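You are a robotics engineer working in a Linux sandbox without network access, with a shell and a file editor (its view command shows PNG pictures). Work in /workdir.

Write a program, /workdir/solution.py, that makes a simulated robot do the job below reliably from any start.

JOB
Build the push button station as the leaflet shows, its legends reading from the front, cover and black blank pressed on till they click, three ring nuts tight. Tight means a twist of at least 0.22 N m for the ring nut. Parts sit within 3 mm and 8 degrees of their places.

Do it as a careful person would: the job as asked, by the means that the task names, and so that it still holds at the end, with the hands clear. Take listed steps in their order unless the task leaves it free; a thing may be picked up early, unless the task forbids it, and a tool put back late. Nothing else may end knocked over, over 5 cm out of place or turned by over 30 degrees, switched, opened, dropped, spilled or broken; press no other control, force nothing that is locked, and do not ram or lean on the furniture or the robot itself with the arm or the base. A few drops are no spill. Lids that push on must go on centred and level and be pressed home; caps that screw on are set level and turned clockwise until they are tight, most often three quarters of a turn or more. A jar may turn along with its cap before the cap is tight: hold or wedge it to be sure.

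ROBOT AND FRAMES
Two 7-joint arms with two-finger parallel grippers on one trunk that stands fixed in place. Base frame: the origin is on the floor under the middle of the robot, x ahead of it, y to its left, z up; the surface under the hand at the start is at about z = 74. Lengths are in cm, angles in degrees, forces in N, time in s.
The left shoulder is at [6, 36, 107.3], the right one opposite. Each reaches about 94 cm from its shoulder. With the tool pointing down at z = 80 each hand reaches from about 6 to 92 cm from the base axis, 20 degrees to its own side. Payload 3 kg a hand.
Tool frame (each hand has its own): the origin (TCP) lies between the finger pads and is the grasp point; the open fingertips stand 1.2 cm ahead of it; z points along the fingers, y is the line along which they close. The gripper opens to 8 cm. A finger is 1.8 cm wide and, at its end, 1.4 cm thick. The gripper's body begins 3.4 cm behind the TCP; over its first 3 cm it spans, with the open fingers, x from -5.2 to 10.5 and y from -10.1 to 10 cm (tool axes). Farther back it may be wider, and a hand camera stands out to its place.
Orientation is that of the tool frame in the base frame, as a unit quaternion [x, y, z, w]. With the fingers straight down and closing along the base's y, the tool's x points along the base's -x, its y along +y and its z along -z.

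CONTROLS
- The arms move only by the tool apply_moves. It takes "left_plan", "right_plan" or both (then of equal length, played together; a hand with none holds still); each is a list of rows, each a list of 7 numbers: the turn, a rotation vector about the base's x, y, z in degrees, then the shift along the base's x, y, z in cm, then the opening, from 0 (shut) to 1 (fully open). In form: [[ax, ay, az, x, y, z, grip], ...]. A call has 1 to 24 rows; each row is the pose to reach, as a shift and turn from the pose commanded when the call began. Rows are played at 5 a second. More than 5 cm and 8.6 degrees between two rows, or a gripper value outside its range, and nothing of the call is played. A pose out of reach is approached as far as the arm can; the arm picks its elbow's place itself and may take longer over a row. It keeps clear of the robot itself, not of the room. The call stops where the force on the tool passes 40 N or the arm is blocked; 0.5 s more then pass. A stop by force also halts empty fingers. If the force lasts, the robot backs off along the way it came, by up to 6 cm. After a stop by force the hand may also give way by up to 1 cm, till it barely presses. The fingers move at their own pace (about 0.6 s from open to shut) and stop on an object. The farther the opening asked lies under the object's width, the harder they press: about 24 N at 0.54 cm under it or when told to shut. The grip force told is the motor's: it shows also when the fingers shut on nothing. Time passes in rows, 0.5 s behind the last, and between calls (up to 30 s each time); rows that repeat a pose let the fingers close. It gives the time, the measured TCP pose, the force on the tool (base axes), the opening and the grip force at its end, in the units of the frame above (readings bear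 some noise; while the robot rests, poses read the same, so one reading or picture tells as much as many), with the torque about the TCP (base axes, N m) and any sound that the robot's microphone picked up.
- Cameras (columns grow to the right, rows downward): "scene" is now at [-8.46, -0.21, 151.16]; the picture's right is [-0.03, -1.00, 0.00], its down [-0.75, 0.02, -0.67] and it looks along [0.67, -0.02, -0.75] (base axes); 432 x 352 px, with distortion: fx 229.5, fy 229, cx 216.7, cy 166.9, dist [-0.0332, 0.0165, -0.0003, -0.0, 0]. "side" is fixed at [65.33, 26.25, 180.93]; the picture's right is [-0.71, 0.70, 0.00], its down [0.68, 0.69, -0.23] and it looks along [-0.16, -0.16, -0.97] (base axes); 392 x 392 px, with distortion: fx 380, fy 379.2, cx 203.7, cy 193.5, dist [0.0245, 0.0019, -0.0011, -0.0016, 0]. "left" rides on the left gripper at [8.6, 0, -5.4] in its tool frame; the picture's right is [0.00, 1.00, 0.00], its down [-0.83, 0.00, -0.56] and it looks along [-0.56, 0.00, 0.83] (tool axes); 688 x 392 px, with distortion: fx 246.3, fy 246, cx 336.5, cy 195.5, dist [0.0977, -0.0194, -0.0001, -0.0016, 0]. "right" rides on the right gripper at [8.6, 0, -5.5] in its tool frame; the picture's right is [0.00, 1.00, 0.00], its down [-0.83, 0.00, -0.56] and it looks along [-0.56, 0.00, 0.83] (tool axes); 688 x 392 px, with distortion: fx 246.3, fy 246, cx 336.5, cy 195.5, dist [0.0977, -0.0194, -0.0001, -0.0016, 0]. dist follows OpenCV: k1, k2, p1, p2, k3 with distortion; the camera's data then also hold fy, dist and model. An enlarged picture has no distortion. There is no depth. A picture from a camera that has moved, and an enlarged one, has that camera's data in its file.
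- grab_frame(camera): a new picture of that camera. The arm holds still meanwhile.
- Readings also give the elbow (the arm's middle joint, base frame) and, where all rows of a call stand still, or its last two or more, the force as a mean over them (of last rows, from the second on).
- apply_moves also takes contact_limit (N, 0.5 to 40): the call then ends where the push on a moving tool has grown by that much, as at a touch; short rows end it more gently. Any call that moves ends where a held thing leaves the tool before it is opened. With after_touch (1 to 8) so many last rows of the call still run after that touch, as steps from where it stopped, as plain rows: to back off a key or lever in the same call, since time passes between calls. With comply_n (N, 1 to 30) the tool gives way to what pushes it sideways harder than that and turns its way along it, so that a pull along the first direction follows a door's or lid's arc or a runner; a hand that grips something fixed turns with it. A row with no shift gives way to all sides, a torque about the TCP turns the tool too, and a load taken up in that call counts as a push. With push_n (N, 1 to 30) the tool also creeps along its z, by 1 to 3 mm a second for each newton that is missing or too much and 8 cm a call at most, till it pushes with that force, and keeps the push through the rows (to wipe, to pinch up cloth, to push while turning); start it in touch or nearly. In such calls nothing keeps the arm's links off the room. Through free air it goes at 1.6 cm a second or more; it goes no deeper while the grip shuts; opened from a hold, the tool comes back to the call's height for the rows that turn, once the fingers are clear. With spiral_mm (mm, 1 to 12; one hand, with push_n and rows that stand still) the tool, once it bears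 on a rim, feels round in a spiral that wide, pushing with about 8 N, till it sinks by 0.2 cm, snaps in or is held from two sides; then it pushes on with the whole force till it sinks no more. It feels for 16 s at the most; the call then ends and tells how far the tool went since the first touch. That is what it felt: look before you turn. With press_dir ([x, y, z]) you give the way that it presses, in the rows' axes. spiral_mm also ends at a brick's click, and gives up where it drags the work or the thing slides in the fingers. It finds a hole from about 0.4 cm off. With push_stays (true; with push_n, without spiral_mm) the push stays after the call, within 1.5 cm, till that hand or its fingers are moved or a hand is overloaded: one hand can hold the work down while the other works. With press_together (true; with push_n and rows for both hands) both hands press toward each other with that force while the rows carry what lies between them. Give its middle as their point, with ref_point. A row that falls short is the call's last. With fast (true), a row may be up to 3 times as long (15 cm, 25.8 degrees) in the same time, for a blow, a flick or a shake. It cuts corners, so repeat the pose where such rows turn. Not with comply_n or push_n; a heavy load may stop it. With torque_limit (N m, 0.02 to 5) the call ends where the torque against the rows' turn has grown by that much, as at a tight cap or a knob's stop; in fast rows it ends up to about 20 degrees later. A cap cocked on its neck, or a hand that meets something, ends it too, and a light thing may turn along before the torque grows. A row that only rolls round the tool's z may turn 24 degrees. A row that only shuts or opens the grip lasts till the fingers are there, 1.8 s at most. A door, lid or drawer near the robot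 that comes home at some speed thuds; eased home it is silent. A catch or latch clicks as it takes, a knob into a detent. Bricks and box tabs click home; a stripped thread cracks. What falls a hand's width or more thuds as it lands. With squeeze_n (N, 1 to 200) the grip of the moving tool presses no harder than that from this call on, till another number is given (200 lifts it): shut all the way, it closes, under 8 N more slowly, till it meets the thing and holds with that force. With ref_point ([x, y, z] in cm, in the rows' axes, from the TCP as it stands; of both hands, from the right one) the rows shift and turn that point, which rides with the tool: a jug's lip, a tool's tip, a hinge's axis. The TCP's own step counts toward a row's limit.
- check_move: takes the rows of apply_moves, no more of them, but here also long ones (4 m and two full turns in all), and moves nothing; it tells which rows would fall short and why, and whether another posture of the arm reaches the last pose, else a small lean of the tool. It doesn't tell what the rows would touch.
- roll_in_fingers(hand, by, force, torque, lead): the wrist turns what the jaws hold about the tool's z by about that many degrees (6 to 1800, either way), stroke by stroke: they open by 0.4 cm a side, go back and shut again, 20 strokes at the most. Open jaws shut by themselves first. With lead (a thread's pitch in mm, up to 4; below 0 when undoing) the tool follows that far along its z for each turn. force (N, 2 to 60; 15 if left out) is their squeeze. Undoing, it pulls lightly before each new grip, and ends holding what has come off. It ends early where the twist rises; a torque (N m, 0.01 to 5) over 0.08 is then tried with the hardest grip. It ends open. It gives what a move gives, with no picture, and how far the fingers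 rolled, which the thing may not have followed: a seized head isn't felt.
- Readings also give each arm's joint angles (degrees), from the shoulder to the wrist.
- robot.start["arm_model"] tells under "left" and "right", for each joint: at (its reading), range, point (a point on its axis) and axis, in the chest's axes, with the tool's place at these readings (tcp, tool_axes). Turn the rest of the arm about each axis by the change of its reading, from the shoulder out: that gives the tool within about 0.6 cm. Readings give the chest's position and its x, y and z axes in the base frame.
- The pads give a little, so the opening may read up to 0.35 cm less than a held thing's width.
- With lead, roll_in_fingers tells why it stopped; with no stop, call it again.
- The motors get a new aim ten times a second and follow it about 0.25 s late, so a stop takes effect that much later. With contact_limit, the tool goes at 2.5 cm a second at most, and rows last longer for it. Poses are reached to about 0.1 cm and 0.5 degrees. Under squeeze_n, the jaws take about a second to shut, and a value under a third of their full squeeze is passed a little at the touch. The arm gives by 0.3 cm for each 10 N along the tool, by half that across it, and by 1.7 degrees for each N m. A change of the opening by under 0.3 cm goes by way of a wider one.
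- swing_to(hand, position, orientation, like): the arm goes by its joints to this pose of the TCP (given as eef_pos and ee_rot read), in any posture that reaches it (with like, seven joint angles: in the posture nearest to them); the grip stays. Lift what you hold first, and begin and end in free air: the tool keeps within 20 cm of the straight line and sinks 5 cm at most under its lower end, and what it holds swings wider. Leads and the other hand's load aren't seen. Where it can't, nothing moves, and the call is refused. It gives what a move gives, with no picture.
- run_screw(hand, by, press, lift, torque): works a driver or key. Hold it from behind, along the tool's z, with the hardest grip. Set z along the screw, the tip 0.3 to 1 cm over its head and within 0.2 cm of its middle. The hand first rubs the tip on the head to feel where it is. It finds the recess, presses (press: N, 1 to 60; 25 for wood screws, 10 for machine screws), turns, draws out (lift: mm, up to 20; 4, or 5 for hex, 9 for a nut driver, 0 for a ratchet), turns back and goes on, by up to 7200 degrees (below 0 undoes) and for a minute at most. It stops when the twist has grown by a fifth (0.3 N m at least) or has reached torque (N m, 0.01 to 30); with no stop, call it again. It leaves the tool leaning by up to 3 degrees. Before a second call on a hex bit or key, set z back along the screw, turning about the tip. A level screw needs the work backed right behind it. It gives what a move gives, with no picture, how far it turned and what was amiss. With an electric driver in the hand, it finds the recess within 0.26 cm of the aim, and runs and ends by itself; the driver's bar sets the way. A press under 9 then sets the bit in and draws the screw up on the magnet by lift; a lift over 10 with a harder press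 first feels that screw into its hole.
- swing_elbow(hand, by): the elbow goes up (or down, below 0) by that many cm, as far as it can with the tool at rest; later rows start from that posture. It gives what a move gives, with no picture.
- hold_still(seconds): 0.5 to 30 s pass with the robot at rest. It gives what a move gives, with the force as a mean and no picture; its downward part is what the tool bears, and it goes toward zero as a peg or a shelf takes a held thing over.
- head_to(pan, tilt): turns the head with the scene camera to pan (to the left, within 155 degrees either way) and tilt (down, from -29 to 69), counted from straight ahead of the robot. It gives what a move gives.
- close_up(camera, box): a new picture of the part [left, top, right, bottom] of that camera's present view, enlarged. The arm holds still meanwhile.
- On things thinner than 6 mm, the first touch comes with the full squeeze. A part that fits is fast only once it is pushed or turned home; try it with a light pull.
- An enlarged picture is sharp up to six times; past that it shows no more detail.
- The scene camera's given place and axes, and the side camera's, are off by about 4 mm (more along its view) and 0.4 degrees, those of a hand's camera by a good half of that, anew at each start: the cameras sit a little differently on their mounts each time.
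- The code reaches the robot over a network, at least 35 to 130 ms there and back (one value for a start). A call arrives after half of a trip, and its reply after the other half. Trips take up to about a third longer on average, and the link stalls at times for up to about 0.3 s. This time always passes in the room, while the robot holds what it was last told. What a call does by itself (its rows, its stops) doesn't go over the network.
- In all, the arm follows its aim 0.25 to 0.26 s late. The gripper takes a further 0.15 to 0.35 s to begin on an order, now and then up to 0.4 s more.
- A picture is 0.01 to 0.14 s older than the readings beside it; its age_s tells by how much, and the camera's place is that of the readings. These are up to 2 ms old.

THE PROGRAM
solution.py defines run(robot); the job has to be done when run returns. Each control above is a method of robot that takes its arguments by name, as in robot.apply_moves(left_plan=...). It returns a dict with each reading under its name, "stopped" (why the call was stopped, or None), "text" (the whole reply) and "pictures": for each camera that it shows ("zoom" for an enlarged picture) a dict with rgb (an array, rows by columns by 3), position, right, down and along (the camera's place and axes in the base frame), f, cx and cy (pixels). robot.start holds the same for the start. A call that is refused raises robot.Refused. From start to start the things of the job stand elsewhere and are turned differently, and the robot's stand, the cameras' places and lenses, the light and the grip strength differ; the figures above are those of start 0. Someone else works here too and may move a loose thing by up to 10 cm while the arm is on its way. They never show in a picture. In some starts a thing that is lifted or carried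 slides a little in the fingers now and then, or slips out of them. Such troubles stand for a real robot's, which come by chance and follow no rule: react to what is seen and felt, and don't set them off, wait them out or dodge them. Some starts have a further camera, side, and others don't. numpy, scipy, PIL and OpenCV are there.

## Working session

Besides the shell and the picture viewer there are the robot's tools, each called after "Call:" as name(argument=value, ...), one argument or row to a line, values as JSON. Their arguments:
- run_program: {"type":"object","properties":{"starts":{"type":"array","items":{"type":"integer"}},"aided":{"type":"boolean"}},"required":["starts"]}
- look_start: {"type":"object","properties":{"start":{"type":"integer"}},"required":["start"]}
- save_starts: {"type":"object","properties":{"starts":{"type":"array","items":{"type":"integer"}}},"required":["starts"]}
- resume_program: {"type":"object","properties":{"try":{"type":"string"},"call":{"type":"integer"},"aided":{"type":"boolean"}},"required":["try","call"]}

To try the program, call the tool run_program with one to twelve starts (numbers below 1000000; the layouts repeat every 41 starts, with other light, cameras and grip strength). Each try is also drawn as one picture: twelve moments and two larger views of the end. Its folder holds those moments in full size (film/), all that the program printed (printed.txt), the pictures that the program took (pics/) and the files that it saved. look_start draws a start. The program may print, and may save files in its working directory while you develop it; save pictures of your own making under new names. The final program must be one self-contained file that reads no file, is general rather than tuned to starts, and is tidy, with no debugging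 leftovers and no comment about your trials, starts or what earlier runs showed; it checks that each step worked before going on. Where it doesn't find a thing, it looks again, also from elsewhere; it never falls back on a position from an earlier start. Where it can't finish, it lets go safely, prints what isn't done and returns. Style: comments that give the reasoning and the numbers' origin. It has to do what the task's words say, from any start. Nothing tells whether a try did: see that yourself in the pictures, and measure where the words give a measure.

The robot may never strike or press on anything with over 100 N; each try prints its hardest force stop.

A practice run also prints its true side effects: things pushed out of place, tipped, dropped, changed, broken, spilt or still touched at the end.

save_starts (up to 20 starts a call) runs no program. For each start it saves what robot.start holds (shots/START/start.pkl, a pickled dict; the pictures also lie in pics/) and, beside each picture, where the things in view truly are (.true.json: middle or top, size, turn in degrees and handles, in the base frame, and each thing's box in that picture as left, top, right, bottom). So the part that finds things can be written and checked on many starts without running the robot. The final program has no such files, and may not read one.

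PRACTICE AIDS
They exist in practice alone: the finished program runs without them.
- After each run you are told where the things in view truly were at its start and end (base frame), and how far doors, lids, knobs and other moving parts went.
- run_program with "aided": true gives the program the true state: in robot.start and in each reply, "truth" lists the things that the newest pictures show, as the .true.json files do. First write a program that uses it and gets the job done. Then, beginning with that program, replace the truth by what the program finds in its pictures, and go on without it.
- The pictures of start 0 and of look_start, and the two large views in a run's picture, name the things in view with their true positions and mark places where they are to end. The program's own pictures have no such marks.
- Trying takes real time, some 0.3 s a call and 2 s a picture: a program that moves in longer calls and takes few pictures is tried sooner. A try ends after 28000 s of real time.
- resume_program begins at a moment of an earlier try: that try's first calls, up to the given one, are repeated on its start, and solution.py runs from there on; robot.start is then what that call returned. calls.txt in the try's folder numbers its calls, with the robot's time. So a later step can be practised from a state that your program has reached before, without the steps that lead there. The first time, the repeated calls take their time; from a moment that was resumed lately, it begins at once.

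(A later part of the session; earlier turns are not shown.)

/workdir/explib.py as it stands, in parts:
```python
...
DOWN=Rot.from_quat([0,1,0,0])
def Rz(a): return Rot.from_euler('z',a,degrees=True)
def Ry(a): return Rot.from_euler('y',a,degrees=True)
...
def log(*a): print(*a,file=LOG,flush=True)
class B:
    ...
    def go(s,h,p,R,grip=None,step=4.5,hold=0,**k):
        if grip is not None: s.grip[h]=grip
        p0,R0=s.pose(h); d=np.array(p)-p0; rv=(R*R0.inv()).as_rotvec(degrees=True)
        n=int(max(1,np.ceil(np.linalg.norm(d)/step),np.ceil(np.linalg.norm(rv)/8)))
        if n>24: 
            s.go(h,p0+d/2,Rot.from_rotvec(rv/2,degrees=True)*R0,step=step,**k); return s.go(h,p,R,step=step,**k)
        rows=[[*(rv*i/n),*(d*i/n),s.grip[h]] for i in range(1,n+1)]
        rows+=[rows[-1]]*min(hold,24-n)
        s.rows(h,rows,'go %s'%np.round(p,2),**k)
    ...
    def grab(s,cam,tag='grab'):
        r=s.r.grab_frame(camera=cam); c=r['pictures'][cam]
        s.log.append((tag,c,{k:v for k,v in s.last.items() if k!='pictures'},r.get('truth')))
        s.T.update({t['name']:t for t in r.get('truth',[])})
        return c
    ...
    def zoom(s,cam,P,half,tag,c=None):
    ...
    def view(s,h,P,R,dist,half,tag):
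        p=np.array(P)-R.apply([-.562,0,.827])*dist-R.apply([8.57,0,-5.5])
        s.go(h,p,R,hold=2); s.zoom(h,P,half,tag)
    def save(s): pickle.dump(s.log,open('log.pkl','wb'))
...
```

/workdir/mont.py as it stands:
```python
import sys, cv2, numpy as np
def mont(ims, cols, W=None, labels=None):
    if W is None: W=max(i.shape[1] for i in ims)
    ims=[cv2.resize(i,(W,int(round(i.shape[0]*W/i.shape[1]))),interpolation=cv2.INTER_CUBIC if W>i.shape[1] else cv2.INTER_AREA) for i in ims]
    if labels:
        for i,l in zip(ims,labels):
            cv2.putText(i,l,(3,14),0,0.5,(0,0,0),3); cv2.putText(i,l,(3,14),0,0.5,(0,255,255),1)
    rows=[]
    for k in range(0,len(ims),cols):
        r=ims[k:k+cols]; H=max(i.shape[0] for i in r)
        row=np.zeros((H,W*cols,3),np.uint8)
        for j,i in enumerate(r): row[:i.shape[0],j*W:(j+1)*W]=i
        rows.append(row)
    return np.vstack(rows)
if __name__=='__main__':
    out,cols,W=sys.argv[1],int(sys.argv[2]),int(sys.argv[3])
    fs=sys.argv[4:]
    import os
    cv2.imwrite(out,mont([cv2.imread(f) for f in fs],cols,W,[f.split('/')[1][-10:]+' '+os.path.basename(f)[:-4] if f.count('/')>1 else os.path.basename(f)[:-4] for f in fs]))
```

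```bash
cd /workdir; d=$(ls -d runs/011*); grep -v "times;" $d/log.txt | grep -v '^$' | cut -c1-300 ; tail -1 $d/calls.txt; python3 mont.py tmp/m.png 3 480 $(ls $d/pics/*_zoom.png | tail -6)
```

```text
grip right t 255.5 [47.71, 1.74, 81.58] [0.006, 1.0, 0.0, -0.004] F [-0.1, 0.0, -0.5] T [-0.05, -0.01, -0.04] w 3.76 20.4 stop None {}
turn right t 257.3 [47.72, 1.74, 81.58] [0.037, 0.999, 0.0, -0.004] F [-1.2, -3.1, 0.8] T [-0.02, -0.01, 0.17] w 3.76 20.2 stop None {}
turn right t 259.1 [47.72, 1.74, 81.58] [0.071, 0.997, 0.0, -0.004] F [-2.4, -0.3, 1.6] T [0.0, -0.04, 0.2] w 3.76 19.9 stop None {}
turn right t 260.8 [47.72, 1.73, 81.58] [0.107, 0.994, 0.0, -0.005] F [-0.1, -0.8, 0.2] T [-0.02, -0.04, 0.31] w 3.76 20.0 stop None {}
   TRUE nut [47.6, 1.7, 80.6] -102.0 [('white bu', [47.6, 1.7, 79.0], 178.0), ('white le', [48.2, 1.7, 79.9], -90.0), ('station ', [48.0, -7.0, 76.8], -90.0)]
turn right t 262.7 [47.72, 1.73, 81.58] [0.139, 0.99, 0.0, -0.004] F [0.7, -0.3, -0.1] T [0.06, 0.03, 0.47] w 3.76 19.9 stop None {}
turn right t 264.4 [47.71, 1.72, 81.58] [0.17, 0.985, 0.001, -0.004] F [0.3, -0.3, 0.1] T [0.04, 0.05, 0.46] w 3.76 19.9 stop None {}
turn right t 266.2 [47.72, 1.72, 81.58] [0.209, 0.978, 0.0, -0.005] F [-0.1, -2.8, 0.9] T [0.13, -0.06, 0.32] w 3.81 19.9 stop None {}
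   TRUE nut [47.6, 1.7, 80.6] -110.0 [('white bu', [47.6, 1.7, 79.0], 178.0), ('white le', [48.2, 1.7, 79.9], -90.0), ('station ', [48.0, -7.0, 76.8], -90.0)]
turn right t 268.1 [47.72, 1.71, 81.57] [0.245, 0.97, 0.0, -0.006] F [-0.2, -2.8, 1.0] T [0.01, -0.05, 0.41] w 3.9 20.5 stop None {}
turn right t 269.9 [47.7, 1.72, 81.57] [0.276, 0.961, 0.0, -0.005] F [0.9, -2.7, -0.7] T [0.07, -0.03, 0.32] w 3.96 20.2 stop None {}
turn right t 271.6 [47.69, 1.73, 81.58] [0.312, 0.95, 0.0, -0.006] F [-0.3, -0.7, 0.0] T [0.06, -0.07, 0.18] w 4.01 20.0 stop None {}
   TRUE nut [47.6, 1.7, 80.6] -110.0 [('white bu', [47.6, 1.7, 79.0], 178.0), ('white le', [48.2, 1.7, 79.9], -90.0), ('station ', [48.0, -7.0, 76.8], -90.0)]
turn right t 273.5 [47.73, 1.66, 81.6] [0.343, 0.939, 0.001, -0.006] F [-2.4, -1.2, 0.4] T [0.09, -0.02, 0.15] w 4.03 20.0 stop None {}
turn right t 275.3 [47.75, 1.62, 81.59] [0.379, 0.926, 0.0, -0.006] F [1.5, -2.6, -0.1] T [0.0, 0.01, 0.22] w 4.04 20.1 stop None {}
turn right t 277.0 [47.73, 1.64, 81.59] [0.41, 0.912, 0.0, -0.007] F [-1.4, -2.6, 0.0] T [-0.03, 0.02, 0.2] w 4.03 20.1 stop None {}
   TRUE nut [47.6, 1.7, 80.6] -111.0 [('white bu', [47.6, 1.7, 79.0], 178.0), ('white le', [48.3, 1.7, 79.9], -90.0), ('station ', [48.0, -7.0, 76.8], -90.0)]
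turn right t 278.9 [47.69, 1.68, 81.59] [0.444, 0.896, -0.001, -0.006] F [-1.3, -2.5, 0.3] T [0.01, 0.02, 0.11] w 3.97 19.8 stop None {}
turn right t 280.7 [47.69, 1.68, 81.59] [0.473, 0.881, -0.001, -0.006] F [1.0, -1.0, -1.1] T [0.05, -0.03, -0.02] w 3.93 20.0 stop None {}
grip right t 281.9 [47.7, 1.71, 81.61] [0.473, 0.881, -0.001, -0.006] F [0.0, -0.2, 0.1] T [0.01, -0.01, 0.03] w 5.61 0.1 stop None {}
go [47.6   1.77 89.5 ] right t 282.8 [47.66, 1.62, 89.41] [0.473, 0.881, 0.0, -0.006] F [1.2, 0.6, -0.1] T [0.04, 0.03, -0.01] w 5.61 0.2 stop None {}
   TRUE nut [47.7, 1.8, 80.5] -111.0 [('white bu', [47.7, 1.8, 79.0], 178.0), ('white le', [48.3, 1.8, 79.9], -90.0), ('station ', [48.0, -7.0, 76.8], -90.0)]
go [ 45 -30 100] right t 285.1 [45.07, -29.62, 100.15] [-0.001, 1.0, 0.004, 0.002] F [0.2, -0.4, 0.1] T [0.0, 0.0, -0.02] w 5.61 0.0 stop None {}
go [58.7  12.4  89.05] left t 287.6 [58.74, 12.51, 88.99] [0.002, 1.0, 0.002, -0.003] F [0.1, 0.4, 0.0] T [0.01, -0.03, -0.02] w 5.59 0.2 stop None {}
exact2 [58.7  12.4  79.05] left t 290.7 [58.7, 12.44, 79.05] [0.002, 1.0, -0.002, -0.001] F [-0.6, -0.1, 0.9] T [-0.03, 0.0, -0.01] w 5.59 0.0 stop None {}
go [58.7  12.4  77.05] left t 292.1 [58.8, 12.43, 77.0] [0.002, 1.0, -0.002, -0.001] F [0.0, -0.5, -0.1] T [0.01, -0.04, -0.05] w 5.59 0.1 stop None {}
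grip left t 293.5 [58.78, 12.44, 77.01] [0.001, 1.0, -0.002, -0.001] F [0.2, -0.3, 0.3] T [0.05, 0.01, -0.02] w 3.66 20.0 stop None {}
go [58.7  12.4  87.05] left t 294.6 [58.76, 12.46, 87.14] [0.001, 1.0, -0.001, -0.001] F [0.3, 0.6, -0.5] T [-0.01, 0.0, -0.01] w 3.66 19.6 stop None {}
   TRUE black hole blank [58.7, 12.5, 85.9] -7.0 0 [85.0, 86.8]
go [ 47.6  -17.75  88.1 ] left t 296.8 [50.71, -9.33, 87.86] [0.001, 1.0, 0.003, 0.0] F [-0.1, 0.2, -0.2] T [0.03, -0.02, 0.01] w 3.66 20.4 stop None {}
exact5 [ 47.6  -17.75  83.1 ] left t 301.4 [50.72, -9.36, 87.87] [0.0, 1.0, 0.002, -0.002] F [-0.1, -0.3, -0.3] T [0.04, 0.0, -0.02] w 3.66 20.0 stop None {}
   TRUE black hole blank [50.7, -9.3, 86.6] -7.0 1 [85.8, 87.5]
go [ 49.94 -11.46  86.1 ] left t 302.5 [50.71, -9.37, 87.71] [0.0, 1.0, 0.002, -0.002] F [-1.0, -0.2, -0.3] T [-0.03, -0.01, 0.01] w 3.66 19.6 stop None {}
go [ 49.94 -11.46  86.02] left t 303.5 [50.81, -9.35, 87.62] [-0.004, 1.0, 0.002, -0.002] F [-0.4, -0.3, -0.6] T [0.03, -0.02, -0.02] w 3.66 20.5 stop None {}
go [ 49.98 -11.45  85.98] left t 304.4 [50.9, -9.36, 87.5] [-0.009, 1.0, 0.002, -0.002] F [-0.1, 0.3, -0.1] T [0.05, 0.0, -0.04] w 3.66 19.8 stop None {}
go [ 50.03 -11.46  85.92] left t 305.6 [50.96, -9.39, 87.32] [-0.009, 1.0, 0.002, -0.002] F [-0.5, 0.6, 0.0] T [0.01, -0.03, 0.01] w 3.66 20.0 stop None {}
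go [ 50.06 -11.47  85.83] left t 306.8 [50.82, -9.46, 87.09] [-0.009, 1.0, -0.003, -0.002] F [-0.2, 0.2, 0.1] T [0.02, 0.0, -0.01] w 3.66 19.7 stop None {}
go [ 49.99 -11.51  85.71] left t 307.8 [51.01, -9.45, 86.98] [-0.013, 1.0, -0.003, 0.003] F [0.2, -0.4, 0.0] T [0.0, 0.02, 0.02] w 3.66 19.8 stop None {}
go [ 50.08 -11.5   85.66] left t 308.7 [51.09, -9.48, 86.97] [-0.013, 1.0, -0.003, 0.003] F [1.4, -0.5, -1.0] T [0.03, 0.02, 0.01] w 3.66 20.0 stop None {}
go [ 50.12 -11.52  85.65] left t 309.7 [51.1, -9.49, 86.86] [-0.017, 1.0, -0.003, 0.003] F [-0.7, -0.4, -0.3] T [0.02, -0.01, 0.01] w 3.66 19.7 stop None {}
go [ 50.13 -11.52  85.6 ] left t 310.7 [51.08, -9.48, 86.74] [-0.017, 1.0, -0.003, 0.003] F [0.7, -0.3, 0.5] T [0.0, 0.0, 0.01] w 3.66 20.3 stop None {}
go [ 50.12 -11.52  85.54] left t 311.6 [51.19, -9.48, 86.66] [-0.022, 1.0, -0.003, 0.003] F [0.5, -0.4, 0.5] T [0.0, 0.0, 0.01] w 3.66 20.2 stop None {}
go [ 50.18 -11.52  85.5 ] left t 312.6 [51.19, -9.48, 86.67] [-0.022, 1.0, -0.003, 0.003] F [0.5, -0.2, -0.1] T [-0.01, -0.02, 0.04] w 3.66 19.6 stop None {}
go [ 50.18 -11.52  85.5 ] left t 313.6 [51.2, -9.47, 86.54] [-0.022, 1.0, -0.003, 0.003] F [-0.1, -0.3, -0.1] T [-0.01, 0.01, 0.0] w 3.66 20.0 stop None {}
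go [ 50.18 -11.51  85.44] left t 314.6 [51.29, -9.5, 86.45] [-0.026, 1.0, -0.007, 0.002] F [0.5, -0.2, -0.8] T [0.04, 0.01, -0.01] w 3.66 20.4 stop None {}
go [ 50.22 -11.53  85.39] left t 315.6 [51.27, -9.51, 86.35] [-0.026, 1.0, -0.007, 0.002] F [-0.7, -1.2, 0.5] T [-0.01, 0.0, 0.02] w 3.66 20.0 stop None {}
go [ 50.22 -11.53  85.34] left t 316.5 [51.26, -9.5, 86.29] [-0.026, 1.0, -0.007, 0.002] F [0.5, -0.9, -0.4] T [0.0, -0.02, 0.01] w 3.66 19.7 stop None {}
go [ 50.21 -11.53  85.31] left t 317.5 [51.36, -9.5, 86.26] [-0.031, 1.0, -0.007, 0.002] F [-0.4, -0.4, -0.3] T [0.0, -0.02, 0.02] w 3.66 20.3 stop None {}
go [ 50.26 -11.53  85.3 ] left t 318.5 [51.38, -9.5, 86.19] [-0.031, 1.0, -0.007, 0.002] F [-0.6, 0.0, -0.4] T [0.0, -0.06, 0.01] w 3.66 19.7 stop None {}
go [ 50.27 -11.53  85.26] left t 319.5 [51.46, -9.53, 86.17] [-0.031, 1.0, -0.007, 0.002] F [-1.2, -0.2, -0.9] T [0.01, -0.01, 0.05] w 3.66 19.8 stop None {}
go [ 50.31 -11.54  85.25] left t 320.5 [51.48, -9.51, 86.04] [-0.031, 1.0, -0.007, 0.002] F [-0.4, -0.5, -0.1] T [-0.02, 0.01, 0.04] w 3.66 19.9 stop None {}
go [ 50.32 -11.53  85.19] left t 321.7 [51.57, -9.44, 85.98] [-0.035, 0.999, -0.007, 0.002] F [-0.5, 0.4, -0.3] T [-0.01, 0.04, -0.01] w 3.66 20.3 stop None {}
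go [ 50.36 -11.5   85.16] left t 322.6 [51.56, -9.43, 85.98] [-0.035, 0.999, -0.007, 0.002] F [0.0, -0.1, -0.4] T [-0.03, 0.01, -0.02] w 3.66 20.2 stop None {}
go [ 50.36 -11.49  85.16] left t 323.6 [51.65, -9.44, 85.97] [-0.039, 0.999, -0.007, 0.002] F [-0.7, 1.4, -0.1] T [0.0, 0.03, -0.01] w 3.66 20.2 stop None {}
go [ 50.4  -11.5   85.15] left t 324.6 [51.66, -9.43, 85.9] [-0.039, 0.999, -0.007, 0.002] F [0.5, -0.9, -0.4] T [0.01, -0.02, -0.01] w 3.66 20.5 stop None {}
go [ 50.41 -11.49  85.12] left t 325.6 [51.66, -9.43, 85.9] [-0.039, 0.999, -0.007, 0.002] F [0.4, 0.1, -0.2] T [0.03, 0.0, -0.03] w 3.66 19.8 stop None {}
go [ 50.41 -11.49  85.12] left t 326.6 [51.66, -9.43, 85.75] [-0.039, 0.999, -0.007, 0.002] F [-0.2, -0.3, 0.7] T [-0.03, -0.01, -0.03] w 3.66 20.1 stop None {}
go [ 50.41 -11.49  85.04] left t 327.5 [51.7, -9.44, 85.66] [-0.039, 0.999, -0.007, 0.002] F [0.6, 0.0, -0.8] T [0.04, 0.0, 0.0] w 3.66 19.9 stop None {}
go [ 50.43 -11.5   85.  ] left t 328.5 [51.7, -9.44, 85.67] [-0.039, 0.999, -0.007, 0.002] F [0.2, -0.1, -0.4] T [-0.01, -0.01, -0.02] w 3.66 19.9 stop None {}
go [ 50.43 -11.5   85.  ] left t 329.5 [51.65, -9.42, 85.59] [-0.043, 0.999, -0.007, 0.0] F [-0.1, -0.8, -0.4] T [0.04, -0.04, -0.03] w 3.66 20.5 stop None {}
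go [ 50.4  -11.49  84.96] left t 330.4 [51.66, -9.42, 85.6] [-0.043, 0.999, -0.007, 0.0] F [-0.1, -0.6, -0.2] T [-0.01, -0.02, 0.02] w 3.66 19.9 stop None {}
go [ 50.41 -11.49  84.97] left t 331.4 [51.67, -9.43, 85.48] [-0.043, 0.999, -0.007, 0.0] F [0.3, 0.0, -0.2] T [-0.01, 0.0, 0.0] w 3.66 20.3 stop None {}
go [ 50.42 -11.49  84.91] left t 332.4 [51.67, -9.43, 85.48] [-0.043, 0.999, -0.007, 0.0] F [0.3, 0.8, -0.6] T [-0.03, 0.0, 0.02] w 3.66 20.2 stop None {}
go [ 50.42 -11.49  84.91] left t 333.4 [51.73, -9.45, 85.38] [-0.043, 0.999, -0.007, 0.0] F [0.1, 0.7, -1.0] T [-0.01, 0.0, -0.02] w 3.66 19.6 stop None {}
go [ 50.44 -11.5   84.86] left t 334.4 [51.7, -9.45, 85.36] [-0.043, 0.999, -0.007, -0.001] F [0.2, -0.2, -1.5] T [0.0, -0.04, -0.01] w 3.66 19.6 stop None {}
go [ 50.43 -11.5   84.85] left t 335.3 [51.73, -9.42, 85.29] [-0.047, 0.999, -0.006, -0.001] F [1.0, -0.1, -1.1] T [-0.03, -0.03, -0.02] w 3.66 20.3 stop None {}
go [ 50.44 -11.49  84.81] left t 336.5 [51.36, -9.53, 85.28] [-0.042, 0.999, -0.008, -0.001] F [0.0, 0.2, -0.7] T [-0.06, -0.02, -0.01] w 3.66 19.6 stop None {}
go [ 49.16 -13.56  84.34] left t 337.7 [51.12, -9.67, 85.07] [-0.038, 0.999, -0.011, 0.0] F [0.3, -0.1, -0.6] T [0.01, -0.02, -0.05] w 3.66 19.5 stop None {}
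go [ 50.24 -11.69  84.  ] left t 338.9 [51.04, -9.84, 84.85] [-0.038, 0.999, -0.011, 0.0] F [-0.3, -0.6, -0.3] T [-0.02, -0.02, 0.0] w 3.66 20.1 stop None {}
go [ 49.36 -13.71  82.94] left t 340.0 [50.83, -9.93, 84.78] [-0.037, 0.999, -0.015, 0.001] F [-0.3, 0.0, -0.7] T [0.01, 0.01, 0.0] w 3.66 20.5 stop None {}
go [ 49.22 -13.84  82.79] left t 341.2 [50.73, -10.07, 84.65] [-0.037, 0.999, -0.015, 0.001] F [-0.3, -0.2, -0.1] T [0.0, -0.02, 0.01] w 3.66 19.9 stop None {}
go [ 49.16 -13.91  82.72] left t 342.4 [50.66, -10.16, 84.43] [-0.033, 0.999, -0.018, 0.003] F [-0.5, 0.7, 0.2] T [-0.03, 0.01, 0.01] w 3.66 19.7 stop None {}
go [ 49.13 -13.96  82.62] left t 343.4 [50.41, -10.21, 84.48] [-0.033, 0.999, -0.018, 0.003] F [0.5, -0.2, -0.2] T [-0.02, -0.02, -0.03] w 3.66 20.2 stop None {}
go [ 49.   -13.98  82.64] left t 344.5 [50.41, -10.26, 84.32] [-0.033, 0.999, -0.018, 0.003] F [0.7, -0.5, 0.1] T [-0.05, 0.03, 0.03] w 3.66 20.6 stop None {}
go [ 49.   -14.    82.56] left t 345.5 [50.41, -10.29, 84.22] [-0.037, 0.999, -0.018, 0.002] F [0.2, 0.1, -0.5] T [0.01, -0.01, -0.02] w 3.66 19.9 stop None {}
go [ 49.   -14.02  82.51] left t 346.5 [50.51, -10.28, 84.09] [-0.037, 0.999, -0.018, 0.002] F [-0.3, -0.4, -0.6] T [0.02, -0.03, -0.02] w 3.66 19.8 stop None {}
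go [ 49.06 -14.02  82.44] left t 347.4 [50.58, -10.25, 83.97] [-0.042, 0.999, -0.018, 0.002] F [0.4, -0.6, 0.4] T [0.0, -0.01, -0.03] w 3.66 19.9 stop None {}
go [ 49.09 -14.    82.38] left t 348.4 [50.58, -10.25, 83.98] [-0.042, 0.999, -0.018, 0.002] F [0.5, -0.8, 0.8] T [-0.02, -0.01, -0.04] w 3.66 20.4 stop None {}
go [ 49.09 -14.    82.39] left t 349.6 [50.36, -10.37, 83.84] [-0.042, 0.999, -0.018, 0.002] F [0.7, 0.8, 0.3] T [0.01, -0.03, -0.01] w 3.66 19.8 stop None {}
go [ 48.98 -14.06  82.32] left t 350.6 [50.47, -10.31, 83.77] [-0.042, 0.999, -0.018, 0.002] F [-0.2, 0.3, 0.6] T [0.0, 0.0, -0.01] w 3.66 20.8 stop None {}
go [ 49.04 -14.03  82.28] left t 351.5 [50.5, -10.34, 83.67] [-0.042, 0.999, -0.018, 0.002] F [0.2, 0.3, 0.2] T [-0.04, -0.04, -0.03] w 3.66 20.3 stop None {}
go [ 49.05 -14.04  82.24] left t 352.5 [50.65, -10.21, 83.59] [-0.046, 0.999, -0.018, 0.002] F [0.3, -0.5, -0.4] T [-0.01, -0.03, 0.0] w 3.66 19.9 stop None {}
go [ 49.12 -13.98  82.2 ] left t 353.5 [50.64, -10.22, 83.59] [-0.046, 0.999, -0.018, 0.002] F [0.8, 1.1, -0.6] T [0.03, 0.01, -0.01] w 3.66 20.0 stop None {}
go [ 49.12 -13.98  82.2 ] left t 354.5 [50.66, -10.27, 83.42] [-0.046, 0.999, -0.018, 0.002] F [0.2, 0.0, -0.8] T [0.01, -0.01, -0.01] w 3.66 19.9 stop None {}
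go [ 49.13 -14.01  82.11] left t 355.6 [50.46, -10.37, 83.4] [-0.047, 0.999, -0.022, 0.003] F [2.8, 0.0, -0.2] T [0.01, -0.04, 0.04] w 3.66 20.4 stop None {}
go [ 49.03 -14.06  82.1 ] left t 356.8 [50.45, -10.4, 83.43] [-0.046, 0.999, -0.021, 0.005] F [0.7, 0.2, 0.4] T [-0.02, 0.01, 0.01] w 3.66 19.8 stop stopped in row 3 (left hand): the force on the tool changed by as much as w {}
go [ 49.03 -14.08  82.12] left t 357.9 [50.46, -10.41, 83.34] [-0.047, 0.999, -0.023, 0.004] F [3.5, -0.4, 0.1] T [-0.03, -0.03, 0.05] w 3.66 20.9 stop stopped in row 3 (left hand): the force on the tool changed by as much as w {}
go [ 49.03 -14.08  82.07] left t 358.9 [50.45, -10.41, 83.3] [-0.046, 0.999, -0.022, 0.005] F [4.1, 0.3, 0.0] T [-0.02, -0.03, 0.04] w 3.66 20.0 stop stopped in row 2 (left hand): the force on the tool changed by as much as w {}
go [ 49.03 -14.08  82.05] left t 359.9 [50.39, -10.42, 83.25] [-0.045, 0.999, -0.023, 0.005] F [2.4, 0.0, 0.1] T [-0.01, -0.03, 0.02] w 3.66 19.7 stop stopped in row 2 (left hand): the force on the tool changed by as much as w {'heard': 'pop'}
go [ 49.   -14.08  82.02] left t 360.7 [50.39, -10.4, 83.25] [-0.045, 0.999, -0.023, 0.005] F [3.7, 0.5, 0.2] T [-0.03, -0.07, 0.04] w 3.66 20.1 stop stopped in row 1 (left hand): the force on the tool changed by as much as w {}
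go [ 49.   -14.08  82.02] left t 361.9 [50.4, -10.42, 83.2] [-0.044, 0.999, -0.022, 0.002] F [2.2, 0.3, 0.2] T [0.0, -0.02, 0.01] w 3.66 19.9 stop stopped in row 3 (left hand): the force on the tool changed by as much as w {}
go [ 49.   -14.08  82.  ] left t 363.1 [50.44, -10.46, 83.22] [-0.044, 0.999, -0.021, 0.004] F [3.5, -0.3, -0.8] T [0.01, -0.04, 0.02] w 3.66 20.4 stop stopped in row 3 (left hand): the force on the tool changed by as much as w {'heard': 'snap'}
go [ 49.02 -14.1   82.01] left t 364.1 [50.44, -10.46, 83.18] [-0.043, 0.999, -0.024, 0.003] F [3.0, 0.9, 1.2] T [-0.02, -0.02, 0.0] w 3.66 20.0 stop stopped in row 2 (left hand): the force on the tool changed by as much as w {'heard': 'pop'}
go [ 49.02 -14.1   81.99] left t 365.0 [50.43, -10.44, 83.17] [-0.043, 0.999, -0.023, 0.004] F [4.4, -0.1, -1.4] T [-0.01, -0.05, 0.07] w 3.66 19.9 stop stopped in row 2 (left hand): the force on the tool changed by as much as w {}
go [ 49.02 -14.1   81.98] left t 366.1 [50.41, -10.45, 83.08] [-0.044, 0.999, -0.023, 0.005] F [3.0, 0.4, 0.4] T [0.02, -0.01, 0.02] w 3.66 20.2 stop stopped in row 3 (left hand): the force on the tool changed by as much as w {}
< truncated lines 97-985 >
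...}
go [ 48.44 -14.6   81.91] left t 1310.7 [49.27, -11.42, 83.02] [-0.038, 0.998, -0.038, 0.014] F [4.9, -0.5, -0.1] T [0.0, -0.05, -0.01] w 3.61 19.6 stop stopped in row 2 (left hand): the force on the tool changed by as much as w {}
go [ 48.44 -14.58  81.91] left t 1311.7 [49.27, -11.39, 83.06] [-0.04, 0.998, -0.038, 0.015] F [3.9, -0.3, -0.1] T [0.0, -0.04, 0.0] w 3.61 20.3 stop stopped in row 2 (left hand): the force on the tool changed by as much as w {}
go [ 48.44 -14.57  81.93] left t 1312.8 [49.19, -11.42, 83.08] [-0.035, 0.999, -0.036, 0.013] F [2.6, -0.3, -0.2] T [-0.01, -0.05, 0.0] w 3.61 20.1 stop stopped in row 2 (left hand): the force on the tool changed by as much as w {'heard': 'pop'}
go [ 48.4  -14.58  81.94] left t 1313.6 [49.25, -11.47, 83.1] [-0.036, 0.999, -0.036, 0.014] F [4.4, 0.3, -1.3] T [0.01, -0.1, -0.01] w 3.61 20.0 stop stopped in row 1 (left hand): the force on the tool changed by as much as w {'heard': 'snap'}
go [ 48.42 -14.61  81.95] left t 1314.6 [49.25, -11.49, 83.12] [-0.035, 0.999, -0.037, 0.013] F [1.7, 0.2, -0.1] T [0.03, -0.05, -0.03] w 3.61 19.7 stop stopped in row 2 (left hand): the force on the tool changed by as much as w {'heard': 'pop'}
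go [ 48.42 -14.62  81.96] left t 1315.5 [49.26, -11.46, 83.12] [-0.036, 0.999, -0.037, 0.014] F [3.3, -1.2, 0.2] T [-0.03, -0.03, 0.02] w 3.61 20.6 stop None {'heard': 'snap'}
go [ 48.43 -14.6   81.96] left t 1316.5 [49.24, -11.44, 83.14] [-0.036, 0.998, -0.038, 0.019] F [3.1, 0.1, -0.1] T [0.0, -0.01, -0.02] w 3.61 20.0 stop None {}
go [ 48.42 -14.6   81.97] left t 1318.2 [49.29, -11.47, 83.06] [-0.033, 0.999, -0.037, 0.015] F [1.0, 0.2, 0.1] T [-0.03, 0.0, 0.03] w 3.61 20.4 stop stopped in row 4 (left hand): the force on the tool changed by as much as w {}
go [ 48.44 -14.61  81.93] left t 1319.1 [49.28, -11.46, 83.07] [-0.033, 0.999, -0.038, 0.016] F [3.7, 0.1, -0.1] T [-0.01, 0.0, -0.01] w 3.61 20.2 stop None {}
go [ 48.44 -14.6   81.94] left t 1320.1 [49.26, -11.47, 83.08] [-0.033, 0.999, -0.037, 0.017] F [4.0, 0.4, -0.8] T [0.0, -0.06, -0.02] w 3.61 20.0 stop None {}
go [ 48.43 -14.61  81.94] left t 1321.5 [49.27, -11.47, 83.05] [-0.033, 0.999, -0.038, 0.016] F [3.9, -1.5, -0.8] T [-0.01, -0.06, 0.05] w 3.61 20.0 stop stopped in row 4 (left hand): the force on the tool changed by as much as w {}
go [ 48.44 -14.61  81.92] left t 1322.5 [49.26, -11.5, 83.1] [-0.029, 0.999, -0.038, 0.018] F [4.9, 0.4, 0.4] T [0.02, -0.08, -0.03] w 3.61 19.9 stop None {}
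go [ 48.43 -14.62  81.95] left t 1323.9 [49.14, -11.53, 83.09] [-0.03, 0.999, -0.038, 0.019] F [3.4, 0.4, 1.2] T [0.0, 0.0, 0.02] w 3.61 20.2 stop stopped in row 3 (left hand): the force on the tool changed by as much as w {'heard': 'pop'}
go [ 48.37 -14.64  81.94] left t 1324.9 [49.25, -11.5, 83.06] [-0.032, 0.999, -0.038, 0.019] F [2.3, 0.5, 0.2] T [0.0, -0.03, -0.01] w 3.61 19.8 stop stopped in row 2 (left hand): the force on the tool changed by as much as w {'heard': 'snap'}
go [ 48.42 -14.62  81.93] left t 1325.9 [49.24, -11.49, 83.06] [-0.032, 0.999, -0.038, 0.019] F [2.5, -0.4, 0.1] T [-0.03, -0.02, 0.01] w 3.61 19.4 stop None {}
go [ 48.42 -14.62  81.93] left t 1327.4 [49.25, -11.52, 82.97] [-0.031, 0.999, -0.038, 0.019] F [1.2, 0.6, -0.2] T [0.02, -0.02, 0.0] w 3.61 20.5 stop stopped in row 3 (left hand): the force on the tool changed by as much as w {}
go [ 48.42 -14.64  81.88] left t 1328.8 [49.25, -11.51, 82.97] [-0.031, 0.999, -0.038, 0.019] F [1.7, 0.0, -0.1] T [0.01, -0.02, -0.01] w 3.61 20.0 stop stopped in row 4 (left hand): the force on the tool changed by as much as w {}
go [ 48.42 -14.63  81.88] left t 1329.7 [49.24, -11.49, 82.97] [-0.032, 0.999, -0.038, 0.02] F [2.9, -0.5, 0.6] T [-0.04, -0.03, 0.0] w 3.61 19.7 stop None {}
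go [ 48.42 -14.62  81.88] left t 1330.7 [49.23, -11.5, 82.97] [-0.032, 0.999, -0.038, 0.02] F [4.4, 1.4, -0.2] T [0.03, -0.06, -0.05] w 3.61 19.9 stop None {}
go [ 48.42 -14.62  81.88] left t 1332.2 [49.24, -11.49, 82.96] [-0.032, 0.999, -0.038, 0.02] F [2.8, -1.7, -0.9] T [-0.01, -0.03, 0.02] w 3.61 20.2 stop stopped in row 4 (left hand): the force on the tool changed by as much as w {}
go [ 48.42 -14.62  81.88] left t 1333.2 [49.26, -11.53, 82.92] [-0.029, 0.999, -0.04, 0.018] F [2.6, 0.0, 0.0] T [0.01, -0.05, 0.0] w 3.61 20.0 stop stopped in row 2 (left hand): the force on the tool changed by as much as w {}
go [ 48.43 -14.64  81.86] left t 1334.2 [49.25, -11.53, 82.92] [-0.029, 0.999, -0.04, 0.018] F [3.4, 0.3, -0.4] T [0.02, -0.06, 0.02] w 3.61 20.2 stop stopped in row 2 (left hand): the force on the tool changed by as much as w {}
go [ 48.42 -14.64  81.86] left t 1335.3 [49.25, -11.51, 82.93] [-0.031, 0.999, -0.04, 0.018] F [4.1, -0.4, 0.6] T [-0.01, -0.06, 0.01] w 3.61 20.2 stop stopped in row 3 (left hand): the force on the tool changed by as much as w {}
go [ 48.42 -14.63  81.87] left t 1336.2 [49.19, -11.49, 82.96] [-0.03, 0.999, -0.039, 0.017] F [2.9, 0.7, -0.2] T [0.04, -0.01, -0.02] w 3.61 19.6 stop stopped in row 2 (left hand): the force on the tool changed by as much as w {'heard': 'pop'}
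go [ 48.4  -14.62  81.88] left t 1337.0 [49.26, -11.49, 82.95] [-0.03, 0.999, -0.039, 0.017] F [0.1, -0.1, 0.5] T [0.0, 0.0, -0.02] w 3.61 20.3 stop stopped in row 1 (left hand): the force on the tool changed by as much as w {'heard': 'snap'}
go [ 48.43 -14.62  81.88] left t 1338.3 [49.27, -11.53, 82.97] [-0.031, 0.999, -0.039, 0.013] F [1.0, -0.7, -0.2] T [-0.01, -0.01, -0.03] w 3.61 20.3 stop stopped in row 4 (left hand): the force on the tool changed by as much as w {}
go [ 48.44 -14.64  81.88] left t 1339.4 [49.23, -11.52, 83.07] [-0.031, 0.999, -0.039, 0.013] F [2.0, -0.8, -0.1] T [-0.03, -0.03, -0.01] w 3.61 20.1 stop stopped in row 2 (left hand): the force on the tool changed by as much as w {}
go [ 48.42 -14.64  81.94] left t 1340.5 [49.23, -11.56, 83.03] [-0.031, 0.999, -0.039, 0.013] F [2.6, -0.9, -1.2] T [0.0, -0.09, -0.03] w 3.61 19.8 stop stopped in row 3 (left hand): the force on the tool changed by as much as w {}
go [ 48.42 -14.66  81.91] left t 1341.5 [49.23, -11.56, 83.02] [-0.031, 0.999, -0.039, 0.013] F [2.9, -1.3, -0.7] T [-0.02, -0.04, 0.0] w 3.61 20.1 stop stopped in row 2 (left hand): the force on the tool changed by as much as w {}
go [ 48.42 -14.66  81.91] left t 1342.6 [49.22, -11.53, 83.02] [-0.032, 0.999, -0.04, 0.015] F [3.6, 0.4, -0.4] T [0.02, -0.03, 0.0] w 3.61 20.2 stop stopped in row 2 (left hand): the force on the tool changed by as much as w {}
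go [ 48.41 -14.64  81.91] left t 1343.5 [49.23, -11.52, 83.01] [-0.032, 0.999, -0.039, 0.015] F [1.4, 0.0, 0.2] T [-0.04, 0.0, 0.03] w 3.61 20.0 stop stopped in row 2 (left hand): the force on the tool changed by as much as w {}
go [ 48.42 -14.64  81.9 ] left t 1344.5 [49.23, -11.51, 83.01] [-0.032, 0.999, -0.039, 0.014] F [1.7, 0.0, -0.4] T [0.01, -0.01, -0.03] w 3.61 19.9 stop None {}
go [ 48.42 -14.63  81.9 ] left t 1345.4 [49.23, -11.51, 82.92] [-0.032, 0.999, -0.04, 0.015] F [2.3, 0.8, 0.5] T [-0.01, -0.03, 0.02] w 3.61 20.0 stop None {}
go [ 48.42 -14.63  81.86] left t 1346.4 [49.21, -11.55, 82.94] [-0.032, 0.999, -0.039, 0.015] F [3.1, 0.7, 0.0] T [0.01, -0.06, 0.03] w 3.61 20.0 stop None {}
go [ 48.4  -14.65  81.87] left t 1347.5 [49.21, -11.51, 82.95] [-0.032, 0.999, -0.04, 0.015] F [4.1, -0.6, -0.1] T [-0.02, -0.05, 0.01] w 3.61 20.0 stop stopped in row 3 (left hand): the force on the tool changed by as much as w {}
go [ 48.4  -14.63  81.88] left t 1348.6 [49.22, -11.48, 82.95] [-0.033, 0.999, -0.04, 0.017] F [3.0, -0.2, -0.2] T [0.01, -0.05, 0.02] w 3.61 19.5 stop stopped in row 2 (left hand): the force on the tool changed by as much as w {}
go [ 48.41 -14.62  81.88] left t 1349.5 [49.15, -11.48, 82.96] [-0.032, 0.999, -0.04, 0.017] F [2.0, 0.5, -0.6] T [0.0, 0.01, -0.03] w 3.61 19.6 stop stopped in row 2 (left hand): the force on the tool changed by as much as w {'heard': 'pop'}
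go [ 48.38 -14.62  81.88] left t 1350.2 [49.23, -11.45, 82.95] [-0.033, 0.999, -0.039, 0.017] F [2.5, 0.8, -0.3] T [0.04, -0.05, -0.01] w 3.61 19.9 stop stopped in row 1 (left hand): the force on the tool changed by as much as w {'heard': 'snap'}
go [ 48.42 -14.6   81.88] left t 1351.2 [49.24, -11.5, 82.94] [-0.033, 0.999, -0.039, 0.014] F [3.3, 0.9, -0.6] T [0.03, -0.03, -0.03] w 3.61 19.9 stop None {}
go [ 48.42 -14.62  81.87] left t 1352.3 [49.23, -11.48, 82.95] [-0.033, 0.999, -0.039, 0.014] F [3.5, -1.4, -0.8] T [-0.01, -0.03, 0.03] w 3.61 19.8 stop stopped in row 2 (left hand): the force on the tool changed by as much as w {}
go [ 48.42 -14.62  81.88] left t 1353.2 [49.23, -11.48, 82.93] [-0.033, 0.999, -0.039, 0.014] F [4.7, -0.7, 0.1] T [-0.04, -0.05, 0.0] w 3.61 19.2 stop stopped in row 2 (left hand): the force on the tool changed by as much as w {}
go [ 48.42 -14.62  81.87] left t 1354.2 [49.21, -11.53, 82.93] [-0.034, 0.999, -0.039, 0.014] F [5.3, 0.5, -0.8] T [0.01, -0.06, 0.02] w 3.61 20.4 stop None {}
go [ 48.4  -14.64  81.87] left t 1355.2 [49.1, -11.48, 82.98] [-0.034, 0.999, -0.04, 0.014] F [5.0, 0.1, 0.5] T [0.0, -0.03, -0.01] w 3.61 19.5 stop None {'heard': 'pop'}
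go [ 48.35 -14.62  81.89] left t 1356.2 [49.15, -11.47, 82.96] [-0.036, 0.998, -0.039, 0.015] F [3.6, -0.3, -0.8] T [-0.03, 0.01, 0.01] w 3.61 19.2 stop stopped in row 2 (left hand): the force on the tool changed by as much as w {}
go [ 48.38 -14.61  81.88] left t 1357.1 [49.12, -11.45, 82.97] [-0.038, 0.998, -0.039, 0.015] F [3.9, -0.2, 0.6] T [0.03, -0.04, -0.01] w 3.61 19.8 stop stopped in row 2 (left hand): the force on the tool changed by as much as w {}
go [ 48.36 -14.6   81.88] left t 1358.0 [49.13, -11.4, 82.98] [-0.04, 0.998, -0.039, 0.017] F [4.1, -0.8, 0.2] T [-0.04, -0.06, -0.01] w 3.61 19.8 stop stopped in row 1 (left hand): the force on the tool changed by as much as w {}
go [ 48.36 -14.58  81.89] left t 1358.9 [49.12, -11.37, 82.96] [-0.035, 0.999, -0.039, 0.013] F [3.4, 0.3, -0.2] T [0.02, -0.02, 0.01] w 3.61 19.6 stop stopped in row 2 (left hand): the force on the tool changed by as much as w {'heard': 'pop'}
go [ 48.36 -14.56  81.88] left t 1359.9 [49.08, -11.31, 82.96] [-0.037, 0.998, -0.04, 0.015] F [3.6, -0.3, 0.8] T [-0.02, -0.05, 0.01] w 3.61 20.2 stop stopped in row 2 (left hand): the force on the tool changed by as much as w {}
go [ 48.34 -14.53  81.88] left t 1360.7 [49.11, -11.27, 82.93] [-0.037, 0.998, -0.04, 0.015] F [3.4, 0.6, 1.4] T [0.04, -0.03, -0.01] w 3.61 19.6 stop stopped in row 1 (left hand): the force on the tool changed by as much as w {}
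go [ 48.36 -14.51  81.87] left t 1361.8 [49.1, -11.28, 82.94] [-0.037, 0.999, -0.035, 0.012] F [3.6, 1.6, -0.1] T [0.02, -0.04, 0.0] w 3.61 20.1 stop stopped in row 2 (left hand): the force on the tool changed by as much as w {}
go [ 48.35 -14.52  81.87] left t 1362.5 [49.09, -11.3, 82.94] [-0.037, 0.999, -0.035, 0.011] F [3.5, -0.5, -0.2] T [0.03, -0.06, 0.01] w 3.61 20.3 stop stopped in row 1 (left hand): the force on the tool changed by as much as w {}
go [ 48.34 -14.52  81.87] left t 1363.4 [49.18, -11.32, 82.89] [-0.037, 0.999, -0.035, 0.012] F [5.3, 0.3, 0.9] T [0.0, -0.05, 0.02] w 3.61 20.0 stop stopped in row 2 (left hand): the force on the tool changed by as much as w {'heard': 'snap'}
go [ 48.39 -14.54  81.84] left t 1364.5 [49.08, -11.37, 82.97] [-0.037, 0.999, -0.035, 0.012] F [5.6, 1.4, 0.6] T [0.0, -0.06, 0.0] w 3.61 19.9 stop stopped in row 3 (left hand): the force on the tool changed by as much as w {'heard': 'pop'}
go [ 48.34 -14.56  81.88] left t 1365.3 [49.09, -11.37, 82.97] [-0.037, 0.999, -0.035, 0.012] F [3.5, 0.2, -0.7] T [0.03, -0.04, 0.0] w 3.61 19.8 stop stopped in row 1 (left hand): the force on the tool changed by as much as w {}
go [ 48.34 -14.56  81.88] left t 1366.1 [49.1, -11.35, 82.97] [-0.037, 0.999, -0.035, 0.012] F [3.1, -0.9, 0.4] T [0.03, -0.05, 0.05] w 3.61 20.4 stop stopped in row 1 (left hand): the force on the tool changed by as much as w {}
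go [ 48.35 -14.55  81.88] left t 1367.0 [49.08, -11.29, 82.98] [-0.035, 0.999, -0.035, 0.013] F [4.8, 0.6, -0.4] T [0.03, -0.09, 0.0] w 3.61 19.8 stop stopped in row 2 (left hand): the force on the tool changed by as much as w {}
go [ 48.34 -14.52  81.89] left t 1367.8 [49.13, -11.28, 82.96] [-0.034, 0.999, -0.035, 0.013] F [1.6, 0.0, -1.5] T [0.05, -0.03, -0.03] w 3.61 19.9 stop stopped in row 1 (left hand): the force on the tool changed by as much as w {}
go [ 48.36 -14.52  81.88] left t 1368.7 [49.17, -11.33, 82.96] [-0.035, 0.999, -0.035, 0.013] F [3.8, 1.8, -0.6] T [0.06, -0.04, 0.0] w 3.61 19.9 stop None {'heard': 'snap'}
go [ 48.39 -14.54  81.88] left t 1369.9 [49.16, -11.37, 82.94] [-0.035, 0.999, -0.035, 0.013] F [5.5, 1.3, 1.6] T [0.0, -0.04, -0.04] w 3.61 20.0 stop None {}
go [ 48.38 -14.56  81.87] left t 1370.9 [49.16, -11.38, 82.93] [-0.035, 0.999, -0.035, 0.013] F [6.3, 1.2, 0.6] T [0.03, -0.04, -0.04] w 3.61 20.2 stop None {}
go [ 48.38 -14.57  81.87] left t 1371.9 [49.15, -11.38, 82.93] [-0.036, 0.999, -0.035, 0.014] F [7.3, 0.7, 1.5] T [0.0, -0.05, -0.03] w 3.61 20.0 stop None {}
go [ 48.38 -14.57  81.87] left t 1373.0 [49.12, -11.42, 82.97] [-0.036, 0.999, -0.036, 0.015] F [2.5, -0.1, 0.5] T [0.02, 0.0, -0.01] w 3.61 20.0 stop stopped in row 3 (left hand): the force on the tool changed by as much as w {'heard': 'pop'}
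go [ 48.36 -14.58  81.88] left t 1373.9 [49.12, -11.4, 82.93] [-0.036, 0.999, -0.036, 0.015] F [3.3, 0.4, 1.8] T [0.03, 0.02, 0.04] w 3.61 19.7 stop None {}
go [ 48.36 -14.58  81.87] left t 1374.6 [49.16, -11.39, 82.92] [-0.036, 0.999, -0.036, 0.015] F [3.1, 1.0, 0.1] T [0.01, -0.01, 0.01] w 3.61 20.4 stop stopped in row 1 (left hand): the force on the tool changed by as much as w {'heard': 'snap'}
go [ 48.38 -14.57  81.86] left t 1375.7 [49.17, -11.37, 82.94] [-0.036, 0.999, -0.036, 0.015] F [3.0, -0.9, -0.4] T [0.01, -0.02, 0.05] w 3.61 19.7 stop stopped in row 2 (left hand): the force on the tool changed by as much as w {}
go [ 48.39 -14.56  81.87] left t 1376.7 [49.17, -11.35, 82.94] [-0.036, 0.999, -0.036, 0.015] F [3.2, 0.1, -0.5] T [-0.03, -0.05, -0.01] w 3.61 19.8 stop stopped in row 2 (left hand): the force on the tool changed by as much as w {}
go [ 48.39 -14.55  81.87] left t 1377.8 [49.17, -11.34, 82.94] [-0.038, 0.999, -0.036, 0.016] F [2.0, 1.0, 0.5] T [0.02, -0.02, 0.0] w 3.61 19.9 stop stopped in row 2 (left hand): the force on the tool changed by as much as w {}
go [ 48.39 -14.54  81.87] left t 1379.3 [49.18, -11.37, 82.94] [-0.037, 0.999, -0.036, 0.016] F [-0.1, 0.9, 0.0] T [-0.01, -0.04, 0.01] w 3.61 20.2 stop stopped in row 4 (left hand): the force on the tool changed by as much as w {}
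go [ 48.39 -14.56  81.87] left t 1380.7 [49.18, -11.39, 82.94] [-0.038, 0.999, -0.036, 0.016] F [1.0, 0.0, -0.5] T [-0.01, -0.02, -0.01] w 3.61 19.7 stop stopped in row 4 (left hand): the force on the tool changed by as much as w {}
1209 1380.7 s apply_moves
```

View /workdir/tmp/m.png

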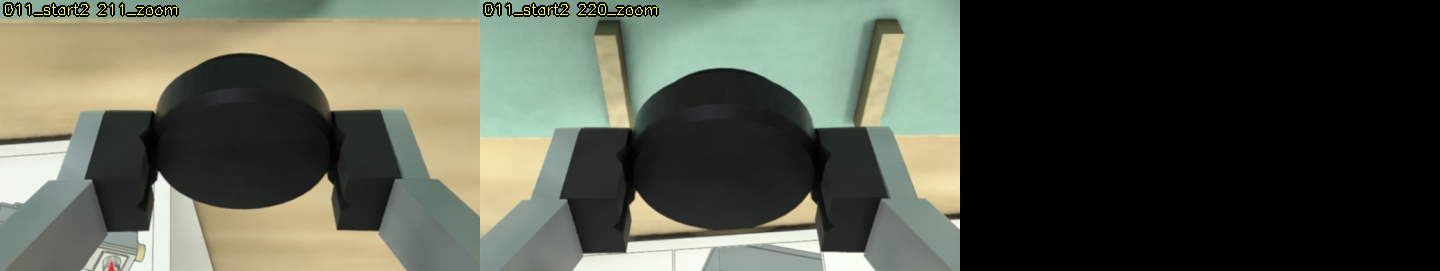

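```bash
cd /workdir; rm -rf runs/011_start2/pics runs/011_start2/film; python3 - <<'EOF'
s=open('explib.py').read()
s=s.replace("""        if n>24: 
            s.go(h,p0+d/2,Rot.from_rotvec(rv/2,degrees=True)*R0,step=step,**k); return s.go(h,p,R,step=step,**k)
""","""        if n>24 and step<4: raise RuntimeError('too far')
        n=min(n,24)
""")
open('explib.py','w').write(s)
EOF
cat > exp9.py <<'EOF'
def run(robot):
    t0=time.time()
    b=B(robot); T=b.T
    C=lambda n: np.array(T[n]['centre'])
    bx=C('station box')+[0,-1,0]
    b.go('left',[35,60,105],DOWN); b.go('right',[35,-65,105],DOWN)
    b.last=robot.head_to(pan=-3,tilt=52); log(list(b.last['pictures']))
    c=b.grab('scene','scene')
    for y in (30,-8,-46): b.zoom('scene',[52,y,75],28,'tile',c)
    allT=b.log[0][3]
    def hover(h,P,yaw,up,half,tag):
        b.go(h,np.array(P)+[0,0,up],Rz(yaw)*DOWN); b.zoom(h,P,half,tag)
    for h in ('left','right'):
        for yaw,dy in ((0,0),(70,0),(-70,0)):
            hover(h,bx+[0,dy,2],yaw,14,11,'cal')
        b.view(h,bx+[0,0,2],Ry(25)*DOWN,26,11,'cal')
        if h=='left':
            for col in ('white','green','red'):
                P=C(col+' button operator')
                if np.hypot(P[0]-6,P[1]-36)>78: continue
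                hover(h,P,0,14,8,col+' button operator'); b.grab(h,'wide')
                hover(h,P,35,8,5,col+' button operator')
            hover(h,C('black hole blank'),0,14,6,'black hole blank')
            b.go(h,[35,60,105],DOWN)
        else:
            hover(h,C('station cover'),0,15,11,'station cover')
            hover(h,C('white legend plate'),0,12,7,'plates')
            for t in allT:
                if t['name']=='ring nut': hover(h,t['centre'],0,11,5,'ring nut')
            b.grab(h,'wide')
    b.save()
    print('wall',round(t0%10000),round(time.time()-t0))
EOF
cat explib.py exp9.py > solution.py
```

```text
(no output)
```

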